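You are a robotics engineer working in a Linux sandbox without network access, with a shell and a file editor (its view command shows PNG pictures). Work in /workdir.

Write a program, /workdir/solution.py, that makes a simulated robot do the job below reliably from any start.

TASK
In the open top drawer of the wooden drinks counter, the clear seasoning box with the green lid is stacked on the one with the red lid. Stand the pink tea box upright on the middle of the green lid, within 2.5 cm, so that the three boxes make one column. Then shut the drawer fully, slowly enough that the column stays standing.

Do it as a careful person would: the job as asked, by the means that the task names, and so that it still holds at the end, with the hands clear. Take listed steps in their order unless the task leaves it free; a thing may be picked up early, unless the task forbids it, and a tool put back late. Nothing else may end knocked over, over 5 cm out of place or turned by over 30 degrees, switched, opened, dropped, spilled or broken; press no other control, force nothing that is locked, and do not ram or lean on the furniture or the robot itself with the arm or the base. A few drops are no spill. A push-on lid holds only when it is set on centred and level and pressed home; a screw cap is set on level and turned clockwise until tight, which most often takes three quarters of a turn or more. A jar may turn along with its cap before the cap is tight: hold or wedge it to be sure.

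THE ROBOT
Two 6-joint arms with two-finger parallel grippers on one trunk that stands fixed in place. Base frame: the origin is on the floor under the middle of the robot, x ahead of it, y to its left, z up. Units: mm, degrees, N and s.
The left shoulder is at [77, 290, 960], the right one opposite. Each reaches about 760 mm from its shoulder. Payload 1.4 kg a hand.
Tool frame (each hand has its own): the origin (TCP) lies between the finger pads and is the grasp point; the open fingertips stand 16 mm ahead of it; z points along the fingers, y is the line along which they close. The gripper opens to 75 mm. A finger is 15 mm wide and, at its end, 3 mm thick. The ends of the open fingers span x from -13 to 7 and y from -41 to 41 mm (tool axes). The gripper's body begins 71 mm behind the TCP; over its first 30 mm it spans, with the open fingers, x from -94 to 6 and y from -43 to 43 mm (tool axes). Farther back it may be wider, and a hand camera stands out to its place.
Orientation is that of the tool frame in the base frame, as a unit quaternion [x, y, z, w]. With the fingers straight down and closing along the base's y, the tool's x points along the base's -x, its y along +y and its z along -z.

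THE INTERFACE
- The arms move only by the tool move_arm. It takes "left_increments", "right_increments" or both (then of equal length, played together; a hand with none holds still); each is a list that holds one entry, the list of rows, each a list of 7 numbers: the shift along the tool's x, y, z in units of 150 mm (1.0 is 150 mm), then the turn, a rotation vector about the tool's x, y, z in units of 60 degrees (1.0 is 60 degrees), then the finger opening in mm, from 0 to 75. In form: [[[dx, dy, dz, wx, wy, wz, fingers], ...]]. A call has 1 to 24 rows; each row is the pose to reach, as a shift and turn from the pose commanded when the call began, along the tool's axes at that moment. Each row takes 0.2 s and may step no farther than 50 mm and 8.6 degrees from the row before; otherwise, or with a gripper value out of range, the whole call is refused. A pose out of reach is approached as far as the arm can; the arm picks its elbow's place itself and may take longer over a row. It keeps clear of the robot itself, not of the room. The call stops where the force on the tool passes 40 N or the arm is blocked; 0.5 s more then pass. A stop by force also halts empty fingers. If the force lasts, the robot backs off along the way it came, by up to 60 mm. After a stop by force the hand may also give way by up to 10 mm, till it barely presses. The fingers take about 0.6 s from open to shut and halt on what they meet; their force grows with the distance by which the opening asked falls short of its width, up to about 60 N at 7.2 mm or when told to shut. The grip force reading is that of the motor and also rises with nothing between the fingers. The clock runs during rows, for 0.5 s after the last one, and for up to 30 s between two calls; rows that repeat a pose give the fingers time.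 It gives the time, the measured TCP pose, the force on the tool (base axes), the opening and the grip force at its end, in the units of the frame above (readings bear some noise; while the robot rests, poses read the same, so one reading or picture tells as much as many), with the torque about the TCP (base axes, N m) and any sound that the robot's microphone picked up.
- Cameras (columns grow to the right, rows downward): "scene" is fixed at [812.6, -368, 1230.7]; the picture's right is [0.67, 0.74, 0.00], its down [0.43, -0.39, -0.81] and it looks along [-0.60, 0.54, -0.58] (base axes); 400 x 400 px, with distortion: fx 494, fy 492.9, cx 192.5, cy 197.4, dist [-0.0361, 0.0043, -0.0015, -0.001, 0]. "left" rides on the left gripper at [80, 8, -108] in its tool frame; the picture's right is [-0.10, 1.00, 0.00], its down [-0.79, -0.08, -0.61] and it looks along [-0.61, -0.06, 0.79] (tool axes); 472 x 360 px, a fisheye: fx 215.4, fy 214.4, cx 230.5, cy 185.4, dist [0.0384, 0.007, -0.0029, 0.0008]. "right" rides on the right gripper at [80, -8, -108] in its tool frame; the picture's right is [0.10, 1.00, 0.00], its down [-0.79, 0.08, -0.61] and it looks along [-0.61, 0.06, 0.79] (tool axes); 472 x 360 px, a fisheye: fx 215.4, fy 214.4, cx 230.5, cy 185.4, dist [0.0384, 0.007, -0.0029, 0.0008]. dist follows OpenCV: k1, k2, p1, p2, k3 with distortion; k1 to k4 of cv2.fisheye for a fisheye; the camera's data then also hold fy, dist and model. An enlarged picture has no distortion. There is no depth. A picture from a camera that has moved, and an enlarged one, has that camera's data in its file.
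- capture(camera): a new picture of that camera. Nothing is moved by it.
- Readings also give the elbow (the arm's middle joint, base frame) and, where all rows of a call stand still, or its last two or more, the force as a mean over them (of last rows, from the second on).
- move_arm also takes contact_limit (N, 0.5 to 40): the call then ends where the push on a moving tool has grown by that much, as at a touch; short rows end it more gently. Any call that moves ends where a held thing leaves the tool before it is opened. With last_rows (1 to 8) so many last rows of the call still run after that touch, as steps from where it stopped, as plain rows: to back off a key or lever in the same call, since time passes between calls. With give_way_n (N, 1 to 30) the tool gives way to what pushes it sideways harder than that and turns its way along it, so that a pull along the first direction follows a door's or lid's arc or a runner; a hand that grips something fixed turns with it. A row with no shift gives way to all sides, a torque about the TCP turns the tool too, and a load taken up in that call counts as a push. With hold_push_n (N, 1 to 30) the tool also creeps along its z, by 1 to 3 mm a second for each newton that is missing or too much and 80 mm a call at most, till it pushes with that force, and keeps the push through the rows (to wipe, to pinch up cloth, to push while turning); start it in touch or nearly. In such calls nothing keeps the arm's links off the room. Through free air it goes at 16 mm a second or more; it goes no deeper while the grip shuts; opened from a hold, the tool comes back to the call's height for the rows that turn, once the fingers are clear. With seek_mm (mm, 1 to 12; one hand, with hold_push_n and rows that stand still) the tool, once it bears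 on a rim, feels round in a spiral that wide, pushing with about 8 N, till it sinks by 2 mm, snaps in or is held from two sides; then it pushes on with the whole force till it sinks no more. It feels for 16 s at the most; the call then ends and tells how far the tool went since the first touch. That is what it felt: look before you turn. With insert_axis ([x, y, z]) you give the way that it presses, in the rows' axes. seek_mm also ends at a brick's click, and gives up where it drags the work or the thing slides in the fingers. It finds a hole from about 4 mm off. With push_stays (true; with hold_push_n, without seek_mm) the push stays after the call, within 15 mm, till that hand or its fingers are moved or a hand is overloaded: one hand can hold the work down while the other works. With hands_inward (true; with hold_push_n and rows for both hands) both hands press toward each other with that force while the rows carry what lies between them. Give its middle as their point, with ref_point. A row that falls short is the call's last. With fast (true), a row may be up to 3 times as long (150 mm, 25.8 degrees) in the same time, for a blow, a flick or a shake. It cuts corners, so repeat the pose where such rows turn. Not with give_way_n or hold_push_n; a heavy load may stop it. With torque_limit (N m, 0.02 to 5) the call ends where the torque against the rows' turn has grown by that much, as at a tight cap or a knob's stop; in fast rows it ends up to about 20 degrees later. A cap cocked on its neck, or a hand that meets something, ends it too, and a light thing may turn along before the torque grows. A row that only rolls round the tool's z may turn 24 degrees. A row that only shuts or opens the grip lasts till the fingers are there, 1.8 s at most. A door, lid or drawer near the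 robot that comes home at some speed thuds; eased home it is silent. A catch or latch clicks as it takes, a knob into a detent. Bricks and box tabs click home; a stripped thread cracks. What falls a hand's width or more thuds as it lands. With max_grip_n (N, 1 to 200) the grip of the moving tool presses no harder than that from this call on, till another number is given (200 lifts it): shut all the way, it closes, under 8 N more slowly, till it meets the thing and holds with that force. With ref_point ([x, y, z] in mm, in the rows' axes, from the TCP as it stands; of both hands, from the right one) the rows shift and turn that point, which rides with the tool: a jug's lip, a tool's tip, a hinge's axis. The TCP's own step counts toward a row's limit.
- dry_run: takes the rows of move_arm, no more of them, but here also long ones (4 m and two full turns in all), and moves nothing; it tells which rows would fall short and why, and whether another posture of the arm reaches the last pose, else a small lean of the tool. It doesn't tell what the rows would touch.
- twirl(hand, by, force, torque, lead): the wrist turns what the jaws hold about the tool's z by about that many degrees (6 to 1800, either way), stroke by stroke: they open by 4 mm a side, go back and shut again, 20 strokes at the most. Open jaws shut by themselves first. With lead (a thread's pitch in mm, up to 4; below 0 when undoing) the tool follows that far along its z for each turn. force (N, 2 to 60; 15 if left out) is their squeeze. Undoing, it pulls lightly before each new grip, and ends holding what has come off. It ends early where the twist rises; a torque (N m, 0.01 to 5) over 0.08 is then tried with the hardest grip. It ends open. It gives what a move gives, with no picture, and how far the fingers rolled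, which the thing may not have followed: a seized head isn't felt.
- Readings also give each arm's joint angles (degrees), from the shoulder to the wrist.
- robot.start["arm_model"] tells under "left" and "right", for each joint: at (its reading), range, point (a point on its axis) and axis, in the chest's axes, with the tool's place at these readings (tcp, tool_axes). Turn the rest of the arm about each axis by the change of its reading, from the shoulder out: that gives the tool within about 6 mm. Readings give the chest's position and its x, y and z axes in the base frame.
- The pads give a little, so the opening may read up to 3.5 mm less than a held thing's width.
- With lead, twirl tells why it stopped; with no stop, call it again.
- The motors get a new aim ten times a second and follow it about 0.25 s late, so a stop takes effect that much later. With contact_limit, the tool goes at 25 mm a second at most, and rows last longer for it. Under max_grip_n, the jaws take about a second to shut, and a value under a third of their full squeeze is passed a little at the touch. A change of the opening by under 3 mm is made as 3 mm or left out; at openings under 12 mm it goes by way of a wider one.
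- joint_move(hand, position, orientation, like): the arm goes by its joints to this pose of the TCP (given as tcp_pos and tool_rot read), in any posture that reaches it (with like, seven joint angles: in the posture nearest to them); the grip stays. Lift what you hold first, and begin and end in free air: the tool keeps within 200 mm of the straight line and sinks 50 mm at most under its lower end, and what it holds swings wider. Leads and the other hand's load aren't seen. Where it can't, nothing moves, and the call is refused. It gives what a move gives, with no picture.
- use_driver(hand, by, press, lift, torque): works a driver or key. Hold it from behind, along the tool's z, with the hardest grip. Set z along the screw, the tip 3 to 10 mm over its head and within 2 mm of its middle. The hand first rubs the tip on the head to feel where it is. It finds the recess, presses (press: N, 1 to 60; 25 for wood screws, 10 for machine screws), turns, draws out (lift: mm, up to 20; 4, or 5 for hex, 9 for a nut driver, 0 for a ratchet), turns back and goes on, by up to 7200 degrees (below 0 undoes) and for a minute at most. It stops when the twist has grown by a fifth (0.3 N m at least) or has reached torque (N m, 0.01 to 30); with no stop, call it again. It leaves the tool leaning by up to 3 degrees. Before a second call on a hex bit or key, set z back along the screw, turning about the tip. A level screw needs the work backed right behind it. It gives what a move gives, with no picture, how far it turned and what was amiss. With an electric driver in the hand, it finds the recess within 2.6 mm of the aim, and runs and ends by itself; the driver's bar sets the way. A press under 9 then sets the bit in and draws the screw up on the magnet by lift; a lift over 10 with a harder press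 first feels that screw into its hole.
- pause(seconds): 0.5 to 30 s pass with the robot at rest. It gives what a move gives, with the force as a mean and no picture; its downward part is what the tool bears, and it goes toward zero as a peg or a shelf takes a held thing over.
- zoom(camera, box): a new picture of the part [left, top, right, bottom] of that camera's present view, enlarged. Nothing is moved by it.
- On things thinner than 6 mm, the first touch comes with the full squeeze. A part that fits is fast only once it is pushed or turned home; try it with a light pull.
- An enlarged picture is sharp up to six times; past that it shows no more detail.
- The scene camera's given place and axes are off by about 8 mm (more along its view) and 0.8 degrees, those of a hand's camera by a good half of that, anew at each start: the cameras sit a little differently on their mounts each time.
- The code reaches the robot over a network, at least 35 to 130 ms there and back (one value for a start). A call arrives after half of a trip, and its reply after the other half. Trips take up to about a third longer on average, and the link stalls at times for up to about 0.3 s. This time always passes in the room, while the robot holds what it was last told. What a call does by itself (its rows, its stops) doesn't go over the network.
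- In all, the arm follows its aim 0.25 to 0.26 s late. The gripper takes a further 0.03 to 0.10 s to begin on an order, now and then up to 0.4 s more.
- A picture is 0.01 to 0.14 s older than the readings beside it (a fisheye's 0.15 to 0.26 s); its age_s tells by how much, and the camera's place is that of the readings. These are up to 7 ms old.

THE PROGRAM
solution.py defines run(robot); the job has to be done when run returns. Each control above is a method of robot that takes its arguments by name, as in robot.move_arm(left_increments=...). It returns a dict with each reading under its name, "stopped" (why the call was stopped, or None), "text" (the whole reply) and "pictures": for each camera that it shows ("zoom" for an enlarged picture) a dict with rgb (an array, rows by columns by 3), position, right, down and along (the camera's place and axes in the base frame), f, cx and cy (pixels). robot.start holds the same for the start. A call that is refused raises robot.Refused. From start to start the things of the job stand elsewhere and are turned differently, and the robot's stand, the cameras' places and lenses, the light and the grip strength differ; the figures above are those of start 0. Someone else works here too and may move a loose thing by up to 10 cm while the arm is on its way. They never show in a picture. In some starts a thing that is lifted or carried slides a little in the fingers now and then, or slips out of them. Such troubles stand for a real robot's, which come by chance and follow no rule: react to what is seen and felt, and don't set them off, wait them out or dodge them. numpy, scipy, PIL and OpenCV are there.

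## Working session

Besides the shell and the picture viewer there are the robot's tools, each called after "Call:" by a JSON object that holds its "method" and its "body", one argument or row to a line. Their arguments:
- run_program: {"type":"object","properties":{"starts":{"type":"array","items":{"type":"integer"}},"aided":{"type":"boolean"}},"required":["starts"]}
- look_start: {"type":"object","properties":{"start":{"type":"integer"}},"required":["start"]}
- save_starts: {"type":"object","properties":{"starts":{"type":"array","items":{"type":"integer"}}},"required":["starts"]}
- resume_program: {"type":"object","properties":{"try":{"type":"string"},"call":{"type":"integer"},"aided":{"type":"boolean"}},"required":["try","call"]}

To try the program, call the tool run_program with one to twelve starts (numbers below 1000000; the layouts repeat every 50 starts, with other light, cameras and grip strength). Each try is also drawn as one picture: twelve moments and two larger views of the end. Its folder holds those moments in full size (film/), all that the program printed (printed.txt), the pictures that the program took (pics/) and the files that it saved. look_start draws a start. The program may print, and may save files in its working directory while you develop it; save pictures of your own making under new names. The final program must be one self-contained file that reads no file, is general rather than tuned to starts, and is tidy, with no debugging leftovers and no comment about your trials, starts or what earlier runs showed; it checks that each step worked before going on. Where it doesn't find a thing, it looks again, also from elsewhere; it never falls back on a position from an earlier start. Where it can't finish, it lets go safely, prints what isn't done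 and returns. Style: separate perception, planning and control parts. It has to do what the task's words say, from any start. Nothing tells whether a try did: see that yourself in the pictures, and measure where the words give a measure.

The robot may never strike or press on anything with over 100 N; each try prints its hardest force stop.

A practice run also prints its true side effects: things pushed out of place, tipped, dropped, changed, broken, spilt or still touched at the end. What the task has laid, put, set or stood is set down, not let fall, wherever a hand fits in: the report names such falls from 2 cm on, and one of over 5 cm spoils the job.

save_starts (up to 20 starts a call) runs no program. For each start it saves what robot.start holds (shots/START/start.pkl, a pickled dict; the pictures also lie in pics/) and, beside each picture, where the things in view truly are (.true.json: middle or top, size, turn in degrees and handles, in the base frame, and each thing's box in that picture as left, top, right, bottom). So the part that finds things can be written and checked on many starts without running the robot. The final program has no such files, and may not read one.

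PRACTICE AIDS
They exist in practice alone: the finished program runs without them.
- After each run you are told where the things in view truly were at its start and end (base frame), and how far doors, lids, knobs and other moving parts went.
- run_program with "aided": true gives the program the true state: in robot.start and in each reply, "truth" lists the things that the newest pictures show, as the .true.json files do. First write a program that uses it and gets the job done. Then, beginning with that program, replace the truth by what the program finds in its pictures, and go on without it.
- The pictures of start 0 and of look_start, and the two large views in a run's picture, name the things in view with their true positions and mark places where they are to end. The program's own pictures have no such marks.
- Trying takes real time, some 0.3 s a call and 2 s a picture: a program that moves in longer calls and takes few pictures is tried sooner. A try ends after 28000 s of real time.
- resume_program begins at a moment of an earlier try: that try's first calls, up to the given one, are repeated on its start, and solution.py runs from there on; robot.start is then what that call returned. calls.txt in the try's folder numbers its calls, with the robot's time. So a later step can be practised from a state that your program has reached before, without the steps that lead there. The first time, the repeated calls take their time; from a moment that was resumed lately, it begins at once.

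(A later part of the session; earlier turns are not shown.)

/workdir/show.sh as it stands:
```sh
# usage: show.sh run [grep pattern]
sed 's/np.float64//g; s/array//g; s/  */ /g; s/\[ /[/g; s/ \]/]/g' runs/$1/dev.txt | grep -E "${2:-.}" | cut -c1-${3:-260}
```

Call:
{"method": "run_program", "body": {
  "starts": [13,7,2,3,17,22],
  "aided": true
}}

```text
start 13: the program ran to its end; ended at 162 s after 74 calls; force stops 1, the hardest at 40 N; side effects: none; picture: runs/014_start13/film.png
truly, at the start (base frame, mm): lotus tea box middle [467.0, 153.0, 611.0], turned -135.0 degrees; lid of the sugar box middle [526.0, 3.0, 714.0], turned to -0.0 degrees (shut 0.0, open 110.0); top drawer of the drinks counter middle [514.0, 97.0, 647.0], slid to 300.0 (shut 0.0, open 391.0); bowl of soybeans middle [460.0, 431.0, 868.0], turned 135.0 degrees; juice jug middle [326.0, 524.0, 898.0], turned -135.0 degrees; sugar box middle [523.0, 0.0, 678.0], turned 135.0 degrees; lid of the salt box middle [526.0, 3.0, 642.0], turned to -0.0 degrees (shut 0.0, open 110.0); dessert bowl middle [654.0, 371.0, 866.0], turned 135.0 degrees
truly, at the end (base frame, mm): lotus tea box middle [741.0, 214.0, 755.0], turned -167.0 degrees; lid of the sugar box middle [739.0, 216.0, 714.0], turned to -0.0 degrees (shut 0.0, open 110.0); top drawer of the drinks counter middle [726.0, 309.0, 647.0], slid to -0.0 (shut 0.0, open 391.0); juice jug middle [326.0, 524.0, 898.0], turned -135.0 degrees; bowl of soybeans middle [460.0, 431.0, 868.0], turned 135.0 degrees; motor switch of the cane press middle [261.0, 645.0, 1090.0], turned to -12.0 degrees (shut -12.0, open 12.0); dessert bowl middle [654.0, 371.0, 866.0], turned 135.0 degrees
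truly, parts that move: lid of the sugar box turns from 0 (shut) to 110 (open) degrees: -0 at the start, -0 to -0 on the way, -0 at the end; top drawer of the drinks counter slides from 0 (shut) to 391 (open) mm: 300 at the start, -0 to 300.3 on the way, -0 at the end; lid of the salt box turns from 0 (shut) to 110 (open) degrees: -0 at the start, -0 to -0 on the way, -0 at the end; motor switch of the cane press turns from -12 (shut) to 12 (open) degrees: -12 at the start, -12 to -12 on the way, -12 at the end; second drawer of the drinks counter slides from 0 (shut) to 391 (open) mm: 0 at the start, 0 to 0 on the way, 0 at the end; second door of the drinks counter turns from 0 (shut) to 110 (open) degrees: 0 at the start, 0 to 0 on the way, 0 at the end
Trying again: stopped in row 20 (left hand): the held thing left the tool; the commanded pose is now the measu
Not done: stopped in row 13 (right hand): the force on the tool passed its limit at 40 N (the readings are fro

start 7: the program ran to its end; ended at 240 s after 149 calls; force stops 0; side effects: none; picture: runs/014_start7/film.png
truly, at the start (base frame, mm): lotus tea box middle [392.0, 192.0, 611.0], turned -135.0 degrees; lid of the sugar box middle [491.0, 39.0, 714.0], turned to -0.0 degrees (shut 0.0, open 110.0); top drawer of the drinks counter middle [479.0, 132.0, 647.0], slid to 300.0 (shut 0.0, open 391.0); sugar box middle [488.0, 35.0, 678.0], turned 135.0 degrees; bowl of soybeans middle [424.0, 467.0, 868.0], turned 135.0 degrees; lid of the salt box middle [491.0, 39.0, 642.0], turned to -0.0 degrees (shut 0.0, open 110.0); salt box middle [488.0, 35.0, 606.0], turned 135.0 degrees; juice jug middle [291.0, 560.0, 898.0], turned -135.0 degrees
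truly, at the end (base frame, mm): lotus tea box middle [491.0, 39.0, 755.0], turned 45.0 degrees; lid of the sugar box middle [491.0, 39.0, 714.0], turned to -0.0 degrees (shut 0.0, open 110.0); top drawer of the drinks counter middle [479.0, 132.0, 647.0], slid to 300.0 (shut 0.0, open 391.0); bowl of soybeans middle [424.0, 467.0, 868.0], turned 135.0 degrees; juice jug middle [291.0, 560.0, 898.0], turned -135.0 degrees
truly, parts that move: lid of the sugar box turns from 0 (shut) to 110 (open) degrees: -0 at the start, -0 to -0 on the way, -0 at the end; top drawer of the drinks counter slides from 0 (shut) to 391 (open) mm: 300 at the start, 300 to 300.1 on the way, 300 at the end; lid of the salt box turns from 0 (shut) to 110 (open) degrees: -0 at the start, -0 to -0 on the way, -0 at the end; second door of the drinks counter turns from 0 (shut) to 110 (open) degrees: 0 at the start, 0 to 0 on the way, 0 at the end; second drawer of the drinks counter slides from 0 (shut) to 391 (open) mm: 0 at the start, 0 to 0 on the way, 0 at the end
again: no clear way for the hand.
Trying again: no clear way for the hand.
Trying again: no clear way for the hand.
Trying again: no clear way for the hand.
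Trying again: no clear way for the hand.
Trying again: no clear way for the hand.
Trying again: no clear way for the hand.
Trying again: no clear way for the hand.
Trying again: no clear way for the hand.
Trying again: no clear way for the hand.
Trying again: no clear way for the hand.
Not done: the tea box did not come to stand on the lid.

start 2: the program ran to its end; ended at 25 s after 6 calls; force stops 0; side effects: none; picture: runs/014_start2/film.png
truly, at the start (base frame, mm): lotus tea box middle [358.0, 62.0, 611.0], turned -135.0 degrees; lid of the sugar box middle [526.0, -68.0, 714.0], turned to -0.0 degrees (shut 0.0, open 110.0); top drawer of the drinks counter middle [514.0, 26.0, 647.0], slid to 300.0 (shut 0.0, open 391.0); bowl of soybeans middle [460.0, 361.0, 868.0], turned 135.0 degrees; sugar box middle [523.0, -71.0, 678.0], turned 135.0 degrees; lid of the salt box middle [526.0, -68.0, 642.0], turned to -0.0 degrees (shut 0.0, open 110.0); juice jug middle [326.0, 454.0, 898.0], turned -135.0 degrees; dessert bowl middle [660.0, 307.0, 866.0], turned 135.0 degrees; salt box middle [523.0, -71.0, 606.0], turned 135.0 degrees; dessert bowl middle [756.0, 211.0, 866.0], turned 135.0 degrees; dessert spoon middle [572.0, 163.0, 575.0], turned 135.0 degrees; dessert spoon middle [605.0, 201.0, 575.0], turned 135.0 degrees; takeaway cup middle [792.0, 14.0, 890.0], turned 135.0 degrees; dessert spoon middle [627.0, 45.0, 575.0], turned 135.0 degrees
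truly, at the end (base frame, mm): lotus tea box middle [358.0, 62.0, 611.0], turned -135.0 degrees; lid of the sugar box middle [526.0, -68.0, 714.0], turned to -0.0 degrees (shut 0.0, open 110.0); top drawer of the drinks counter middle [514.0, 26.0, 647.0], slid to 300.0 (shut 0.0, open 391.0); juice jug middle [326.0, 454.0, 898.0], turned -135.0 degrees; bowl of soybeans middle [460.0, 361.0, 868.0], turned 135.0 degrees; dessert bowl middle [660.0, 307.0, 866.0], turned 135.0 degrees
truly, parts that move: lid of the sugar box turns from 0 (shut) to 110 (open) degrees: -0 at the start, -0 to -0 on the way, -0 at the end; top drawer of the drinks counter slides from 0 (shut) to 391 (open) mm: 300 at the start, 300 to 300 on the way, 300 at the end; lid of the salt box turns from 0 (shut) to 110 (open) degrees: -0 at the start, -0 to -0 on the way, -0 at the end; motor switch of the cane press turns from -12 (shut) to 12 (open) degrees: -12 at the start, -12 to -12 on the way, -12 at the end; front roller of the cane press turns from 0 (shut) to 360 (open) degrees: -0 at the start, -0 to -0 on the way, -0 at the end
Not done: the tea box has fallen over.

start 3: the program ran to its end; ended at 173 s after 96 calls; force stops 0; side effects: none; picture: runs/014_start3/film.png
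truly, at the start (base frame, mm): lotus tea box middle [356.0, 38.0, 611.0], turned -135.0 degrees; lid of the sugar box middle [526.0, -68.0, 714.0], turned to -0.0 degrees (shut 0.0, open 110.0); top drawer of the drinks counter middle [514.0, 26.0, 647.0], slid to 300.0 (shut 0.0, open 391.0); bowl of soybeans middle [460.0, 361.0, 868.0], turned 135.0 degrees; juice jug middle [326.0, 454.0, 898.0], turned -135.0 degrees; sugar box middle [523.0, -71.0, 678.0], turned 135.0 degrees; dessert bowl middle [692.0, 339.0, 866.0], turned 135.0 degrees; lid of the salt box middle [526.0, -68.0, 642.0], turned to -0.0 degrees (shut 0.0, open 110.0); dessert spoon middle [572.0, 163.0, 575.0], turned 135.0 degrees; salt box middle [523.0, -71.0, 606.0], turned 135.0 degrees; dessert spoon middle [605.0, 201.0, 575.0], turned 135.0 degrees; dessert bowl middle [788.0, 243.0, 866.0], turned 135.0 degrees; dessert spoon middle [627.0, 45.0, 575.0], turned 135.0 degrees
truly, at the end (base frame, mm): lotus tea box middle [743.0, 144.0, 755.0], turned -135.0 degrees; lid of the sugar box middle [739.0, 145.0, 714.0], turned to -0.0 degrees (shut 0.0, open 110.0); top drawer of the drinks counter middle [726.0, 238.0, 647.0], slid to -0.0 (shut 0.0, open 391.0); juice jug middle [326.0, 454.0, 898.0], turned -135.0 degrees; bowl of soybeans middle [460.0, 361.0, 868.0], turned 135.0 degrees
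truly, parts that move: lid of the sugar box turns from 0 (shut) to 110 (open) degrees: -0 at the start, -0 to -0 on the way, -0 at the end; top drawer of the drinks counter slides from 0 (shut) to 391 (open) mm: 300 at the start, -0 to 300 on the way, -0 at the end; lid of the salt box turns from 0 (shut) to 110 (open) degrees: -0 at the start, -0 to -0 on the way, -0 at the end; second door of the drinks counter turns from 0 (shut) to 110 (open) degrees: 0 at the start, 0 to 0 on the way, 0 at the end; front roller of the cane press turns from 0 (shut) to 360 (open) degrees: -0 at the start, -0 to -0 on the way, -0 at the end; motor switch of the cane press turns from -12 (shut) to 12 (open) degrees: -12 at the start, -12 to -12 on the way, -12 at the end

start 17: the program ran to its end; ended at 228 s after 119 calls; force stops 0; side effects: none; picture: runs/014_start17/film.png
truly, at the start (base frame, mm): lotus tea box middle [595.0, 81.0, 611.0], turned -180.0 degrees; lid of the sugar box middle [524.0, -120.0, 714.0], turned to -0.0 degrees (shut 0.0, open 110.0); top drawer of the drinks counter middle [582.0, -45.0, 647.0], slid to 300.0 (shut 0.0, open 391.0); sugar box middle [520.0, -120.0, 678.0], turned 90.0 degrees; lid of the salt box middle [524.0, -120.0, 642.0], turned to -0.0 degrees (shut 0.0, open 110.0); salt box middle [520.0, -120.0, 606.0], turned 90.0 degrees; takeaway cup middle [770.0, -250.0, 890.0], turned 90.0 degrees
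truly, at the end (base frame, mm): lotus tea box middle [819.0, -125.0, 755.0], turned -180.0 degrees; lid of the sugar box middle [828.0, -120.0, 714.0], turned to -0.0 degrees (shut 0.0, open 110.0); top drawer of the drinks counter middle [882.0, -45.0, 647.0], slid to -0.0 (shut 0.0, open 391.0)
truly, parts that move: lid of the sugar box turns from 0 (shut) to 110 (open) degrees: -0 at the start, -0 to -0 on the way, -0 at the end; top drawer of the drinks counter slides from 0 (shut) to 391 (open) mm: 300 at the start, -0 to 300 on the way, -0 at the end; lid of the salt box turns from 0 (shut) to 110 (open) degrees: -0 at the start, -0 to -0 on the way, -0 at the end; second door of the drinks counter turns from 0 (shut) to 110 (open) degrees: 0 at the start, 0 to 0 on the way, 0 at the end
Trying again: no clear way for the hand.
Trying again: stopped in row 6 (left hand): the held thing left the tool; the commanded pose is now the measur

start 22: the program ran to its end; ended at 177 s after 94 calls; force stops 0; side effects: none; picture: runs/014_start22/film.png
truly, at the start (base frame, mm): lotus tea box middle [465.0, 54.0, 611.0], turned -135.0 degrees; lid of the sugar box middle [491.0, -32.0, 714.0], turned to -0.0 degrees (shut 0.0, open 110.0); top drawer of the drinks counter middle [479.0, 62.0, 647.0], slid to 300.0 (shut 0.0, open 391.0); bowl of soybeans middle [424.0, 396.0, 868.0], turned 135.0 degrees; dessert bowl middle [614.0, 332.0, 866.0], turned 135.0 degrees; juice jug middle [291.0, 489.0, 898.0], turned -135.0 degrees; sugar box middle [488.0, -35.0, 678.0], turned 135.0 degrees; lid of the salt box middle [491.0, -32.0, 642.0], turned to -0.0 degrees (shut 0.0, open 110.0); dessert bowl middle [710.0, 236.0, 866.0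], turned 135.0 degrees; salt box middle [488.0, -35.0, 606.0], turned 135.0 degrees; dessert spoon middle [537.0, 199.0, 575.0], turned 135.0 degrees; dessert spoon middle [570.0, 236.0, 575.0], turned 135.0 degrees; takeaway cup middle [757.0, 49.0, 890.0], turned 135.0 degrees; dessert spoon middle [607.0, 269.0, 575.0], turned 135.0 degrees; dessert spoon middle [591.0, 81.0, 575.0], turned 135.0 degrees
truly, at the end (base frame, mm): lotus tea box middle [705.0, 178.0, 755.0], turned -134.0 degrees; lid of the sugar box middle [703.0, 180.0, 714.0], turned to -0.0 degrees (shut 0.0, open 110.0); top drawer of the drinks counter middle [691.0, 274.0, 647.0], slid to -0.0 (shut 0.0, open 391.0); juice jug middle [291.0, 489.0, 898.0], turned -135.0 degrees; bowl of soybeans middle [424.0, 396.0, 868.0], turned 135.0 degrees; dessert bowl middle [614.0, 332.0, 866.0], turned 135.0 degrees
truly, parts that move: lid of the sugar box turns from 0 (shut) to 110 (open) degrees: -0 at the start, -0 to -0 on the way, -0 at the end; top drawer of the drinks counter slides from 0 (shut) to 391 (open) mm: 300 at the start, -0 to 300.1 on the way, -0 at the end; lid of the salt box turns from 0 (shut) to 110 (open) degrees: -0 at the start, -0 to -0 on the way, -0 at the end; second door of the drinks counter turns from 0 (shut) to 110 (open) degrees: 0 at the start, 0 to 0 on the way, 0 at the end
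Trying again: the fingers did not get hold of the tea box.
Trying again: the fingers did not get hold of the tea box.
```

```bash
cd /workdir; sh show.sh 014_start13 . 330 | cut -c1-330
```

```text
 #1 t4.9 left rows 12 d [68.1 163.2 -25.9] at [235.7, 312.8, 1000.5] F [2.8, -1.9, 1.7] gap 75.0 0.1 
 #2 t10.5 right rows 16 d [29.9 -244.3 -35.2] at [234.9, -309.9, 1000.4] F [0.0, 0.7, -2.1] gap 75.0 0.1 
FOUND Layout(drawer=([368.3, -36.8, 45.4]), opening=(300.2603240260497), lid=([132.2, -74.1, -1.9]), tea=([196. , 79.7, 5.5]), tea_size=(130.0, 65.0, 75.0), tea_foot=574.0) TRUE [380.4 -37.6]
PLAN left m0.2 z [4.5 0. -8.9] x [-8.9 0. -4.5] p [0. 0. 11.5] shift None 0.1s
 #4 t19.7 left rows 16 d [-207.7 -246.3 119.7] at [438.7, 65.9, 885.4] F [-6.7, 3.9, -1.2] gap 75.0 0.1 
LOOK #5 ok d30 err [-7.8 8.1 -2.3 1.9 2.2 0.2] at [122.9 33.5 883.3] lid [132.7 -75.6 -0.1] op302 tea [196.3 71.6 0.2] 574.0 TRUE (([196. , 73.5, 611.]), 0, 0) pa1.00/202 le0.97/356 ri0.99/345 wo0.62/280 li1.00/217 te1.00/220 
PLAN left m0.2 z [4.5 0. -8.9] x [-8.9 0. -4.5] p [0. 0. 11.5] shift None 0.1s
 #6 t23.3 left rows 12 d [-72.6 44.3 182.6] at [461.3, 143.7, 705.0] F [0.2, -0.9, 2.1] gap 75.0 0.0 
LOOK #7 ok d11 err [-10.1 4.3 -2.7 1.7 2.7 -0.4] at [189.4 71.6 702.7] lid [132.8 -75.5 -0.1] op302 tea [196.2 71.4 0.2] 574.0 TRUE (([196. , 73.5, 611.]), 0, 0) wo1.00/121 li0.98/159 te0.91/455 
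 #8 t24.8 left rows 4 d [3.1 -2.7 20.1] at [463.5, 147.0, 683.2] F [-4.9, 2.2, 0.4] gap 75.0 0.1 
LOOK #9 ok d4 err [-10.7 4. -2.4 1.8 3.1 -1.] at [193. 72.2 681.2] lid [132.8 -75.5 -0.1] op301 tea [196.1 71.2 0.] 574.0 TRUE (([196. , 73.5, 611.]), 0, 0) wo1.00/89 li0.90/128 te0.78/496 
 #10 t26.1 left rows 3 d [1.1 -0.6 8.7] at [469.5, 147.5, 676.4] F [-1.8, 0.6, 2.1] gap 75.0 0.1 
 #11 t27.1 left rows 2 d [1.6 3.5 0.1] at [468.6, 148.0, 676.0] F [0.3, -0.7, 0.5] gap 75.0 0.1 
 #12 t28.1 left rows 2 d [1.2 2.4 -0.1] at [466.4, 150.0, 674.7] F [-0.9, -0.6, 0.1] gap 75.0 0.0 
 #13 t30.1 left rows 7 d [23.9 1.7 43.1] at [462.4, 151.3, 624.7] F [-2.5, 0.8, 2.1] gap 75.0 0.1 
 #14 t32.7 left rows 6 d [0. 0. 0.] at [465.0, 149.9, 625.0] F [-2.4, 2.4, 3.2] gap 63.8 13.4 {'max_grip_n': 14.0} 
 #15 t34.3 left rows 5 d [-24.1 -13.4 -41.] at [466.0, 149.0, 657.1] F [3.5, -1.7, -4.9] gap 63.8 13.6 
LOOK #16 FAIL d7 err [-10.7 4. -2.4 1.8 3.1 -1.] at [195.9 71.9 654.9] lid [132.8 -75.5 -0.1] op301 tea None 574.0 TRUE (([196. , 76.4, 641.]), 1, 0) wo0.90/32 li0.58/75 ('HELD', ([5.6, 0.6, 14.3]), 'box', ([197.4, 72.6, 639.7]), ([0.2, 0.4, 0.3]))
 #17 t40.5 left rows 21 d [-3.5 -5.9 -148.8] at [425.3, 104.3, 808.4] F [1.6, -0.7, 2.3] gap 47.3 0.0 stopped in row 20 (left hand): the held thing left the tool; the commanded pose is now the measured one ['heard: thud', 'stopped in row 20 (left hand): the held thing left the tool; the commanded pose is now the measured one']
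Trying again: stopped in row 20 (left hand): the held thing left the tool; the commanded pose is now the measured one.
 #19 t44.2 left rows 6 d [0. 0. 0.] at [425.8, 104.5, 808.8] F [0.7, 0.5, 0.9] gap 74.8 0.0 {'max_grip_n': 14.0} 
 #20 t46.6 left rows 7 d [-37.7 -54.9 -61.7] at [452.6, 62.7, 887.9] F [-6.1, 2.4, -0.6] gap 74.8 0.1 
LOOK #21 ok d18 err [-9.6 6.6 -2.8 2. 2.2 -0.1] at [127.8 21.9 885.1] lid [132.8 -75.6 -0.1] op303 tea [187.6 57.2 16.8] 574.0 TRUE (([186.9, 58.7, 611.]), 17, 0) pa1.00/112 le0.98/377 ri0.98/351 wo0.62/287 li1.00/219 te1.00/219 
PLAN right m0.5 z [4.5 0. -8.9] x [-8.9 0. -4.5] p [-16. 0. 11.5] shift None 0.1s
 #22 t51.6 left rows 20 d [-32.4 311.7 -136.4] at [244.5, 305.5, 1004.3] F [1.2, 0.2, 2.1] gap 74.8 0.0 
 #23 t56.3 right rows 19 d [-183.8 357.1 120.9] at [422.3, 44.9, 880.6] F [-5.4, -5.9, -1.0] gap 75.0 0.1 
LOOK #24 ok d30 err [-13.6 5. -1.7 2.1 -0.2 -0.9] at [90. 31.8 878.8] lid [133.4 -75.6 -0.1] op302 tea [188.4 57.6 17.1] 574.0 TRUE (([186.9, 58.7, 611.]), 17, 0) pa1.00/432 le1.00/308 ri0.94/287 wo0.68/276 li1.00/218 te0.99/231 
PLAN left m0.2 z [4.5 0. -8.9] x [-8.9 0. -4.5] p [0. 0. 11.5] shift None 0.1s
 #25 t62.4 right rows 24 d [332.5 -129.9 -219.9] at [247.7, -316.1, 999.8] F [-0.1, 1.5, -2.6] gap 75.0 0.0 
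 #26 t66.5 left rows 16 d [-201.7 -241.9 137.6] at [453.0, 55.8, 889.9] F [-0.6, 0.8, -0.1] gap 74.8 0.0 
LOOK #27 ok d18 err [-8.4 8.6 -3.1 2.1 2.2 0.2] at [125.5 17.3 886.7] lid [132.9 -75.6 -0.2] op303 tea [187.9 57.1 16.9] 574.0 TRUE (([186.9, 58.7, 611.]), 17, 0) pa0.97/171 le0.98/374 ri0.98/338 wo0.62/282 li1.00/218 te1.00/217 
PLAN left m0.2 z [4.5 0. -8.9] x [-8.9 0. -4.5] p [0. 0. 11.5] shift None 0.1s
 #28 t70.2 left rows 13 d [-63.2 47. 181.1] at [468.0, 128.0, 706.9] F [-1.2, 0.5, 1.0] gap 74.8 0.1 
LOOK #29 ok d11 err [-9.7 5.7 -1.7 1.7 2.6 -0.6] at [184. 56.1 705.7] lid [133.1 -75.5 -0.2] op302 tea [187.5 56.8 16.7] 574.0 TRUE (([186.9, 58.7, 611.]), 17, 0) wo1.00/122 li1.00/168 te0.84/457 
 #30 t72.0 left rows 5 d [8.1 -1.3 20.9] at [467.7, 130.6, 681.7] F [-3.1, 2.2, 1.8] gap 74.8 0.0 
LOOK #31 ok d4 err [-10.1 4.7 -0.1 2.4 3.1 -0.4] at [184.8 58.1 681.9] lid [133.1 -75.6 -0.2] op302 tea [187.5 57. 16.4] 574.0 TRUE (([186.9, 58.7, 611.]), 17, 0) wo0.43/59 li0.94/138 te0.94/498 
 #32 t73.3 left rows 3 d [2.1 -1.4 9.] at [473.9, 128.5, 675.1] F [0.8, -1.5, 0.5] gap 74.8 0.1 
 #33 t74.3 left rows 2 d [-0.3 5.6 1.9] at [470.1, 134.5, 670.5] F [-0.1, -2.1, 0.7] gap 74.8 0.2 
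 #34 t75.3 left rows 2 d [1.1 -0.9 -3.4] at [469.0, 133.8, 670.6] F [0.6, 0.1, -0.4] gap 74.8 0.0 
 #35 t76.2 left rows 2 d [0.1 -1.5 -2.8] at [466.1, 134.2, 670.5] F [-0.8, 0.8, -1.0] gap 74.8 0.0 
 #36 t77.2 left rows 2 d [-0.7 -4.3 -2.3] at [469.6, 132.3, 673.0] F [-2.6, 0.9, 0.0] gap 74.8 0.0 
 #37 t79.2 left rows 7 d [22.4 3.6 44.4] at [470.6, 130.2, 629.8] F [-2.8, 3.0, 2.5] gap 74.8 0.0 
 #38 t81.8 left rows 6 d [0. 0. 0.] at [471.9, 129.4, 629.8] F [-1.4, 1.7, 1.9] gap 64.5 9.4 {'max_grip_n': 14.0} 
 #39 t83.9 left rows 5 d [-20.6 -4.7 -34.9] at [467.3, 134.0, 656.2] F [0.9, -0.8, -4.0] gap 63.8 14.9 
LOOK #40 FAIL d7 err [-10.1 4.7 -0.1 2.4 3.1 -0.4] at [186.9 60.8 656.4] lid [133.1 -75.6 -0.2] op302 tea None 574.0 TRUE (([184. , 62.9, 633.]), 17, 1) li0.57/67 ('HELD', ([10.3, 0.1, 21.1]), 'box', ([187.1, 61.2, 632.9]), ([0.5, -0.5, 16.7]))
 #41 t87.3 left rows 11 d [-19.3 6.8 -159.3] at [427.3, 94.9, 806.2] F [1.8, -0.8, -3.9] gap 63.6 14.0 
LOOK #42 ok d13 err [-9.5 9.7 -5.3 2.2 2.4 0.7] at [135.4 64.5 801.1] lid [133.1 -75.5 -0.2] op302 tea None 574.0 TRUE (([133.1, 65.8, 776.]), -15, 2) le1.00/339 ri0.76/251 wo1.00/254 li1.00/179 ('HELD', ([12.4, 0.1, 24.4]), 'box', ([135.4, 64.7, 773.7]), ([-0.8, -3. , -14.5]))
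 #43 t90.3 left rows 10 d [-27.9 -135. 22.4] at [523.7, -4.5, 810.4] F [-8.2, 6.2, -3.6] gap 63.6 13.7 
LOOK #44 ok d9 err [-13.4 12.5 -10.9 3. 3. 0.6] at [131.4 -68.4 799.7] lid [133.1 -75.5 -0.2] op302 tea None 574.0 TRUE (([130.3, -67.2, 772.]), -23, 2) le1.00/15 ri0.97/314 wo1.00/164 ('HELD', ([13.5, 0.4, 28.5]), 'box', ([130.9, -66.5, 768.2]), ([1.9, -1. , -22.7]))
 #45 t92.3 left rows 4 d [-16.3 -8.3 -16.2] at [530.2, -11.3, 819.2] F [6.9, -5.8, -2.8] gap 63.8 14.2 
LOOK #46 ok d4 err [-11.4 8.8 -8.3 2.5 2.5 0.2] at [130.2 -82.8 811.1] lid [133.1 -75.5 -0.2] op302 tea None 574.0 TRUE (([127.5, -79.9, 782.]), -32, 0) pa0.94/72 ri0.96/268 wo1.00/193 ('HELD', ([13.6, 0.3, 28.9]), 'box', ([129.1, -81.9, 779.2]), ([-0.5, -1. , -31.4]))
 #47 t94.2 left rows 4 d [15.6 9.9 23.4] at [525.9, -2.1, 798.3] F [4.9, -5.1, -2.8] gap 63.8 14.8 
 #48 t95.4 left rows 3 d [-5.6 -3. -6.] at [529.4, -3.3, 804.3] F [4.5, -4.5, -3.3] gap 63.8 14.1 
 #49 t96.6 left rows 3 d [3.8 0.3 7.1] at [529.4, -3.3, 797.0] F [7.6, -5.9, -2.9] gap 63.8 14.5 
 #50 t97.8 left rows 3 d [3.8 0.3 7.] at [530.7, -5.0, 793.7] F [5.3, -4.0, -2.2] gap 63.8 14.2 
 #51 t99.0 left rows 3 d [4.6 2.2 6.5] at [530.4, -5.8, 793.6] F [-0.3, 0.3, -2.1] gap 63.8 14.6 
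 #52 t101.0 left rows 6 d [0. 0. 0.] at [533.5, -7.2, 794.2] F [3.7, -2.5, -0.6] gap 74.8 0.0 {'max_grip_n': 14.0} 
 #53 t103.2 left rows 8 d [-0.8 -5.4 -68.4] at [510.5, -13.3, 853.6] F [3.1, -2.3, -0.5] gap 74.8 0.1 
 #54 t105.7 left rows 8 d [17.3 81.4 -53.4] at [454.1, 56.9, 891.8] F [6.2, -3.5, 1.0] gap 74.8 0.1 
LOOK #55 ok d14 err [-9.6 6.7 -4.1 2.1 2.3 -0.1] at [124.8 16.8 888.2] lid [134.2 -75.6 -0.4] op303 tea [134.4 -78.8 -31.6] 714.5 TRUE (([132.4, -76.4, 755.]), -32, 0) pa1.00/181 le0.99/375 ri0.97/334 wo0.63/280 li0.95/50 te0.89/290 
PLAN plan_push ('right', [(([8.7, 0. , -5.]), ([-13.9, 0. , 753.])), (([9.7, -2.6, -0.]), ([287.1, 4.1, 745.]))])
 #56 t112.7 left rows 20 d [-27.2 313.6 -128.9] at [243.6, 304.5, 1007.4] F [2.0, -1.6, 2.7] gap 74.8 0.0 
 #57 t118.9 right rows 6 d [0. 0. 0.] at [248.6, -317.7, 1002.1] F [-0.9, 1.1, -0.5] gap 0.7 0.0 {'max_grip_n': 14.0} 
 #58 t122.7 right rows 16 d [-98.7 245.5 243.1] at [343.1, -78.7, 749.4] F [-0.3, -1.4, 2.5] gap 0.7 0.0 
 #59 t124.3 right rows 5 d [-2.2 17.4 18.1] at [361.4, -65.3, 752.4] F [-1.1, -1.9, -2.8] gap 0.7 0.0 
 #60 t126.1 right rows 6 d [1.5 22.1 33.2] at [386.0, -41.0, 757.9] F [-4.5, -6.3, 5.2] gap 0.7 0.0 
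push 17.7 off [1.7 -2. 3.6 0.9 -0.3 -0.9] F [-7.6 -1.2 5.2]
 #61 t127.9 right rows 6 d [3.5 15.1 37.4] at [415.3, -10.4, 755.4] F [-4.1, -6.7, 7.4] gap 0.7 0.2 
push 60.5 off [1.5 -2.1 2.3 -0. -0.1 0.3] F [-7.6 -1.8 7.4]
 #62 t129.7 right rows 6 d [4.2 14.3 37.6] at [444.8, 21.0, 754.5] F [-3.9, -7.0, 6.1] gap 0.7 0.3 
push 103.9 off [1.1 -1.9 2.5 -0.2 0.1 -0.5] F [-7.7 -2.1 6.1]
 #63 t131.4 right rows 6 d [5.4 11.5 38.6] at [472.7, 50.6, 753.2] F [-5.1, -7.5, 6.2] gap 0.9 0.5 
push 144.9 off [0.7 -1.7 2.3 0.1 -0.5 -0.3] F [-8.9 -1.6 6.2]
 #64 t133.2 right rows 6 d [6.1 8.9 39.2] at [501.5, 81.0, 752.4] F [-5.5, -7.3, 5.7] gap 0.9 0.4 
push 187.0 off [0.5 -1.5 2.6 0.6 -0.1 0.2] F [-9.1 -1.2 5.7]
 #65 t135.0 right rows 6 d [7. 6.2 39.6] at [529.6, 110.9, 751.7] F [-5.7, -7.4, 6.6] gap 0.9 1.0 
push 228.0 off [0.3 -1. 3. 0.1 -0.3 -0.3] F [-9.3 -1.1 6.6]
 #66 t136.8 right rows 6 d [8.1 3.4 39.6] at [557.7, 140.1, 750.9] F [-6.9, -8.3, 6.2] gap 0.9 1.0 
push 268.6 off [0.5 -0.9 3.3 0.8 -0.5 0.3] F [-10.8 -0.9 6.2]
 #67 t138.3 right rows 4 d [5.2 -1.4 19.9] at [571.7, 155.1, 750.5] F [-6.7, -7.8, 6.9] gap 0.9 0.8 
push 289.0 off [0.4 -0.5 3.4 0.8 -0.6 -0.6] F [-10.3 -0.7 6.9]
 #68 t141.3 right rows 12 d [2. -3. 5.1] at [576.7, 160.3, 750.5] F [-7.1, -8.7, 6.2] gap 0.9 0.9 
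push 296.2 off [0.5 -0.5 3.6 0.3 0. -0.] F [-11.2 -1.1 6.2]
 #69 t144.2 right rows 12 d [2. -3.1 5.1] at [580.6, 164.5, 750.2] F [-6.8, -8.8, 8.0] gap 0.4 0.0 
push 301.9 off [0.4 -0.4 3.5 0.1 -0.1 0.2] F [-11. -1.3 8.]
 #70 t147.2 right rows 12 d [1.8 -2.9 5.1] at [584.8, 169.3, 749.8] F [-6.5, -7.8, 6.3] gap 0.4 0.0 ['heard: thud']
push 308.3 off [0.2 -0.1 3.1 0.4 -0.4 -0.3] F [-10.1 -0.9 6.3]
 #71 t150.0 right rows 11 d [1.4 -2.5 5.1] at [585.7, 170.4, 749.2] F [-12.7, -13.6, 7.5] gap 0.2 0.1 
push 309.7 off [0.1 -0. 2.5 1.3 -1.4 -0.2] F [-18.6 -0.5 7.5]
 #72 t153.1 right rows 14 d [1.3 -1.9 5.1] at [586.0, 169.3, 753.7] F [-3.1, -3.6, 2.4] gap 0.7 0.0 stopped in row 13 (right hand): the force on the tool passed its limit at 40 N (the readings are from after the stop); the commanded pose is now the measured one ['stops so far: 1, the hardest at 40 N', 'stopped in row 13 (right h
Not done: stopped in row 13 (right hand): the force on the tool passed its limit at 40 N (the readings are from after the stop); the commanded pose is now the measured one.
 #73 t155.5 right rows 6 d [0. 0. 0.] at [584.4, 166.6, 761.1] F [-9.7, -8.9, 3.2] gap 74.1 0.1 {'max_grip_n': 14.0} ['stops so far: 1, the hardest at 40 N']
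 #74 t162.4 right rows 24 d [-242.4 269.3 -531.4] at [255.5, -310.3, 1011.3] F [1.3, 0.0, -0.3] gap 74.8 0.0 ['stops so far: 1, the hardest at 40 N']
```

View /workdir/runs/014_start13/film.png

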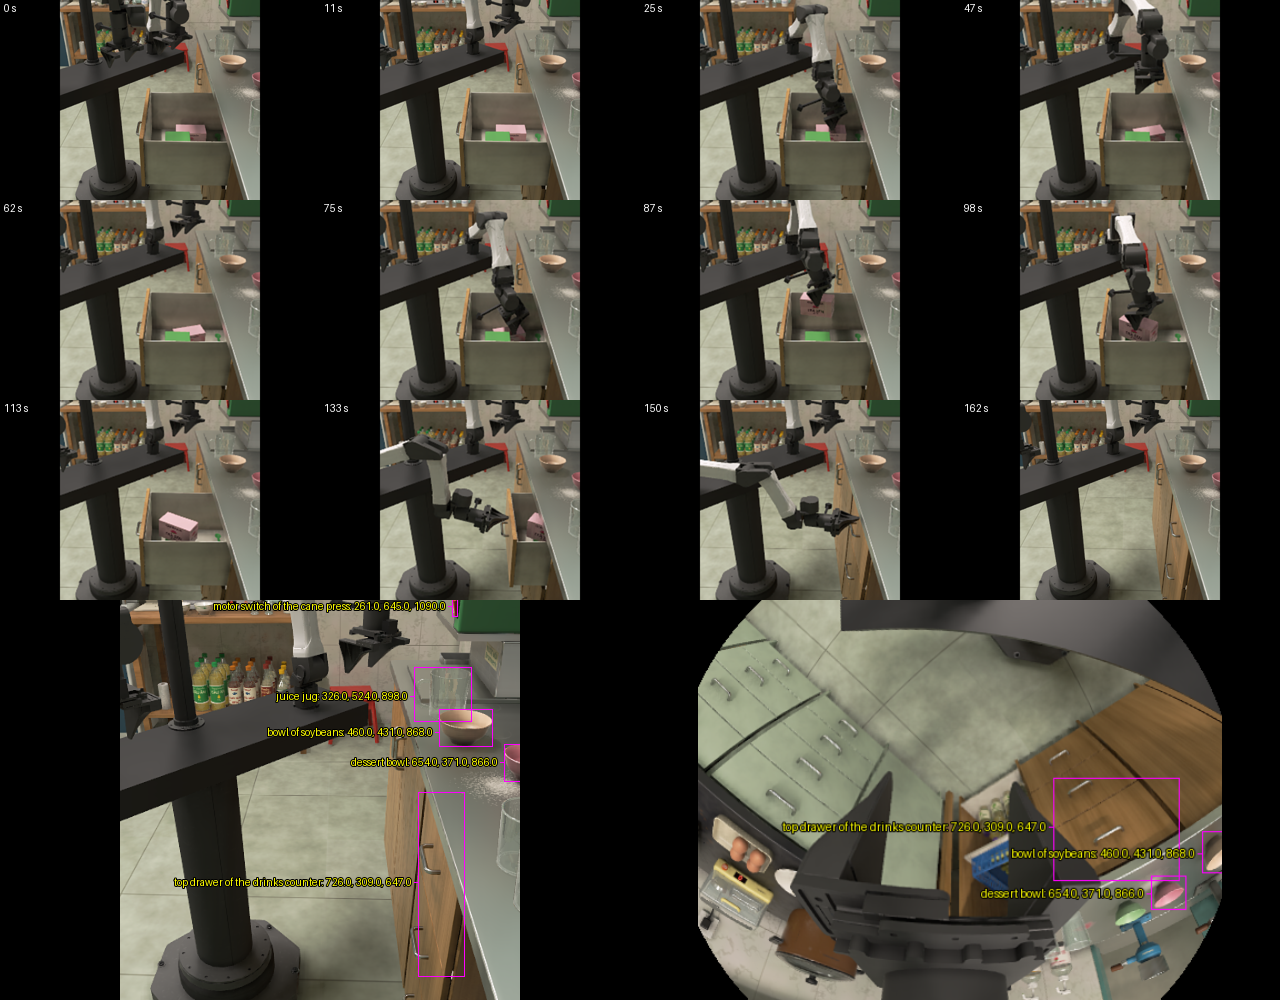

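```bash
cd /workdir; for r in 009_start12 010_start0 010_start22 014_start7 014_start3 014_start17 014_start22; do echo == $r; sed 's/np.float64//g; s/array//g; s/  */ /g; s/\[ /[/g; s/ \]/]/g' runs/$r/dev.txt | awk '/gap 6[0-9]/{printf "%s %s %s | ", $1,$2,$5; for(i=1;i<=NF;i++) if($i=="gap") print $(i+1),$(i+2)} /HELD/{i=index($0,"HELD"); j=index($0,"TRUE"); print "     ",substr($0,j,40),substr($0,i,110)} /left the tool/{print substr($0,1,130)} /^PLAN (left|right)/{print}' | grep -v "^ *#.* [2-4] |" | head -30; done
```

```text
== 009_start12
== 010_start0
== 010_start22
== 014_start7
PLAN left m1.8 z [1.4 3.4 -9.3] x [-9.9 0.5 -1.3] p [4.7 -19.5 40.5] shift [-21.4 -22.4 0.] 0.9s
PLAN left m1.8 z [1.4 3.4 -9.3] x [-9.9 0.5 -1.3] p [4.7 -19.5 40.5] shift [-20.5 -21.4 0.] 0.6s
PLAN left m1.0 z [0. 0. -10.] x [-10. 0. 0.] p [0. 0. 11.5] shift None 0.2s
#29 t57.8 6 | 64.0 11.6
#30 t59.3 5 | 64.0 12.2
      TRUE (([149.4, 84.9, 643.]), 4, 0) li0.9 HELD', ([-0.1, 1. , 10.5]), 'box', ([148.9, 87.2, 645.3]), ([0.5, -4.9, 5.]))
      TRUE (([149.4, 84.9, 643.]), 4, 0) li0.9 HELD', ([2.1, 0.8, 13.9]), 'box', ([146.6, 87. , 641.9]), ([0.4, -0.6, 4.8]))
#34 t63.7 5 | 64.0 12.2
      TRUE (([154.3, 82.7, 643.]), -10, 1) li0 HELD', ([2.7, 0.7, 15.]), 'box', ([150.7, 85.6, 641.1]), ([0.9, 0.7, -9.4]))
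#36 t65.9 5 | 64.0 11.9
      TRUE (([152.2, 83.4, 645.]), 4, 0) li0.9 HELD', ([2.1, 0.7, 13.9]), 'box', ([150.4, 86.5, 642.8]), ([0.4, -0.7, 4.5]))
#38 t68.9 6 | 64.0 11.9
      TRUE (([154.3, 81.3, 645.]), -11, 1) li0 HELD', ([2.8, 0.6, 14.8]), 'box', ([151.3, 84.2, 643.]), ([0.8, 0.8, -11.1]))
#40 t71.8 6 | 64.0 11.8
      TRUE (([150.8, 83.4, 644.]), 4, 1) li0.9 HELD', ([-0. , 1. , 10.5]), 'box', ([151.7, 87.2, 646.4]), ([0.8, -4.9, 4.9]))
#42 t74.5 5 | 64.0 12.3
PLAN left m1.0 z [0. 0. -10.] x [-10. 0. 0.] p [0. 0. 11.5] shift None 0.2s
#57 t97.8 6 | 64.0 11.7
#58 t99.4 5 | 64.0 11.8
      TRUE (([149.4, 80.6, 643.]), 3, 1) li0.9 HELD', ([2.7, 0.5, 11.3]), 'box', ([147.1, 82.2, 645.]), ([0.5, -3.3, 3.7]))
      TRUE (([149.4, 80.6, 644.]), 3, 1) li0.9 HELD', ([2.7, 0.7, 11.]), 'box', ([147.1, 82.4, 645.3]), ([0.5, -3.8, 4.1]))
#62 t103.8 5 | 64.0 11.3
      TRUE (([152.9, 79.9, 642.]), -9, 1) li0. HELD', ([0.1, 0.6, 14.1]), 'box', ([153.7, 81.7, 640.1]), ([0.7, 0.2, -8.]))
#64 t106.0 5 | 64.0 11.8
      TRUE (([146.5, 80.6, 643.]), 2, 1) li0.9 HELD', ([2.8, 0.9, 10.7]), 'box', ([147. , 83.6, 644.4]), ([0.6, -3.6, 3.6]))
#66 t109.0 6 | 64.0 11.4
      TRUE (([153.6, 77.8, 642.]), -13, 1) li0 HELD', ([-0. , 0.5, 14.3]), 'box', ([154.8, 78.6, 640.3]), ([0.8, 0.9, -12.7]))
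#68 t112.0 6 | 64.0 11.1
      TRUE (([145.8, 79.9, 644.]), 2, 1) li0.9 HELD', ([2.7, 0.8, 10.9]), 'box', ([146.7, 82.7, 645.5]), ([0.6, -3.8, 3.8]))
#70 t114.7 5 | 64.0 11.4
== 014_start3
PLAN left m-1.3 z [-2.8 3.3 -9.] x [-9.6 -0.9 2.6] p [10.7 -19.7 40.9] shift [25. 0. 0.] 0.5s
PLAN left m-1.5 z [-4.1 3.1 -8.6] x [-9.1 -1.4 3.8] p [0.1 -19.7 41.1] shift [25. 0. 0.] 0.5s
PLAN left m-0.7 z [-1.4 3.4 -9.3] x [-9.9 -0.5 1.3] p [8.3 -19.5 40.5] shift [24.1 -6.5 0.] 0.5s
PLAN right m0.4 z [3.2 4. -8.6] x [-9.2 -0.9 -3.8] p [35.9 -18.5 41.1] shift [6.5 -24.1 0.] 0.5s
PLAN right m0.5 z [4.1 3.1 -8.6] x [-9.1 1.4 -3.8] p [38.9 -19.7 41.1] shift [8.6 -34.8 0.] 0.6s
PLAN right m0.7 z [3.1 0. -9.5] x [-9.5 0. -3.1] p [16. 0. 11.5] shift None 0.1s
#65 t105.7 6 | 63.8 13.6
#66 t107.5 6 | 63.8 13.5
      TRUE (([145.8, 84.1, 641.]), -19, 1) wo1 HELD', ([18.7, 0.7, 6.4]), 'box', ([146.7, 86.3, 640.7]), ([0.8, 1.3, -19.2]))
#68 t111.1 11 | 63.8 13.2
      TRUE (([128.9, 78.5, 779.]), 0, 1) le1.0 HELD', ([18.7, 0.9, 5.4]), 'box', ([129.8, 79.5, 777.9]), ([-0.8, 0.3, 0.5]))
#70 t114.2 10 | 63.8 12.9
      TRUE (([131.7, -75.7, 783.]), 0, 5) le0. HELD', ([19.3, -0.1, 9.]), 'box', ([130.4, -74.9, 782.8]), ([-0.1, -4.7, -0.7]))
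== 014_start17
PLAN right m-0.6 z [5.3 3.9 -7.6] x [-8.5 2.4 -4.7] p [-15.5 -14.8 30.9] shift [21. -47.9 0.] 0.2s
PLAN right m0.1 z [6.4 2.6 -7.2] x [-7.7 2.2 -6.] p [-4.9 -19.5 40.4] shift [21.6 -43.9 0.] 0.2s
PLAN left m-0.2 z [6.7 0. -7.4] x [-7.4 0. -6.7] p [-32. 0. 11.5] shift None 0.1s
PLAN left m-0.1 z [6.7 0. -7.4] x [-7.4 0. -6.7] p [-32. 0. 11.5] shift None 0.1s
#35 t70.7 6 | 64.3 13.5
#36 t72.3 5 | 64.3 12.5
      TRUE (([229.6, 89. , 633.]), -4, 1) wo1. HELD', ([-10.2, 0.4, 33.1]), 'box', ([230.2, 85.9, 632.]), ([0.2, -0.7, -4.6]))
      TRUE (([229.6, 89. , 633.]), -4, 1) wo1. HELD', ([-10.3, 0.4, 33.3]), 'box', ([230.4, 85.9, 632.]), ([0.4, -0.6, -4.6]))
      TRUE (([228.6, 88. , 634.]), -12, 3) wo0 HELD', ([-10.3, 0.3, 34.1]), 'box', ([231.7, 86.5, 632.5]), ([0.7, 1.3, -12.3]))
PLAN left m-0.6 z [6.7 0. -7.4] x [-7.4 0. -6.7] p [-24. 0. 11.5] shift None 0.1s
#58 t105.1 6 | 64.6 9.2
#59 t107.2 5 | 64.1 15.1
      TRUE (([233.6, 86. , 637.]), -11, 2) wo1 HELD', ([-6.1, 0.2, 28.5]), 'box', ([234.2, 85.9, 636.2]), ([-0.3, 0.7, -11.5]))
 #61 t112.3 left rows 6 d [-35.2 -18.4 -65.] at [594.7, 21.3, 746.3] F [0.4, -0.3, -1.1] gap 46.3 0.1 stopped in row 6 (left hand)
Trying again: stopped in row 6 (left hand): the held thing left the tool; the commanded pose is now the measured one.
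PLAN left m-0.5 z [6.7 0. -7.4] x [-7.4 0. -6.7] p [-24. 0. 11.5] shift None 0.1s
#78 t136.6 6 | 64.6 10.5
#79 t138.2 5 | 64.3 8.9
      TRUE (([192.6, 78. , 628.]), -17, 3) wo0 HELD', ([-0. , 0.4, 32.]), 'box', ([194.6, 76.2, 628.]), ([0.7, 2.1, -17.4]))
#81 t142.5 5 | 64.3 8.7
      TRUE (([191.6, 78. , 673.]), -17, 3) wo0 HELD', ([-0.6, 0.3, 31.3]), 'box', ([193. , 77.5, 671.5]), ([0. , 1.9, -17.9]))
#83 t146.8 5 | 64.3 9.5
      TRUE (([188.6, 72. , 714.]), -18, 4) wo1 HELD', ([-0.8, 0.1, 30.6]), 'box', ([192.3, 70.1, 712.3]), ([0.3, 2.8, -18.3]))
#85 t150.0 10 | 64.3 8.9
      TRUE (([126.6, 82. , 781.]), 0, 2) pa1.0 HELD', ([-0.6, 0.2, 29.8]), 'box', ([129.8, 82.3, 779.7]), ([0.9, 2. , -0.2]))
#87 t153.1 10 | 64.3 8.7
      TRUE (([130.6, -76. , 783.]), -1, 2) pa1 HELD', ([-0.2, 0.2, 30.4]), 'box', ([132.6, -72.7, 782.3]), ([-0.1, -2.6, -0.9]))
      TRUE (([128.6, -79. , 785.]), 0, 2) pa1. HELD', ([-0.4, 0. , 30.]), 'box', ([129.6, -75.8, 785.1]), ([0.4, 1.3, -0.9]))
#91 t157.2 5 | 64.3 8.9
== 014_start22
PLAN left m1.2 z [1.4 -3.4 -9.3] x [-9.9 -0.5 -1.3] p [4.7 19.5 40.5] shift [-10.4 38.6 0.] 0.7s
PLAN left m1.3 z [0. -3.4 -9.4] x [-10. 0. 0.] p [-13. 19.2 39.7] shift [-10.4 38.6 0.] 0.6s
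PLAN right m0.5 z [2.6 0. -9.7] x [-9.7 0. -2.6] p [0. 0. 11.5] shift None 0.1s
PLAN right m0.4 z [2.6 0. -9.7] x [-9.7 0. -2.6] p [0. 0. 11.5] shift None 0.1s
PLAN right m0.4 z [2.6 0. -9.7] x [-9.7 0. -2.6] p [0. 0. 11.5] shift None 0.1s
PLAN right m0.4 z [2.6 0. -9.7] x [-9.7 0. -2.6] p [0. 0. 11.5] shift None 0.1s
#60 t102.1 6 | 63.7 13.1
#61 t103.9 6 | 63.7 12.4
      TRUE (([158.6, 34.6, 636.]), -5, 1) li1. HELD', ([2.2, 0.2, 17.]), 'box', ([159.7, 33.5, 633.1]), ([-0.5, -0.3, -5.]))
#63 t107.3 11 | 63.7 12.9
      TRUE (([131. , 35.4, 785.]), 0, 0) le1.0 HELD', ([2.4, 0.3, 16.3]), 'box', ([131.3, 35.2, 782.2]), ([-0.8, 0.4, -0.2]))
#65 t110.1 8 | 63.7 12.3
      TRUE (([128.9, -78.5, 787.]), 0, 0) le1. HELD', ([2.3, -0.1, 16.7]), 'box', ([130.1, -77.7, 784.4]), ([-0.3, 0.3, -0.5]))sed: can't read runs/009_start12/dev.txt: No such file or directory
sed: can't read runs/010_start0/dev.txt: No such file or directory
sed: can't read runs/010_start22/dev.txt: No such file or directory
```

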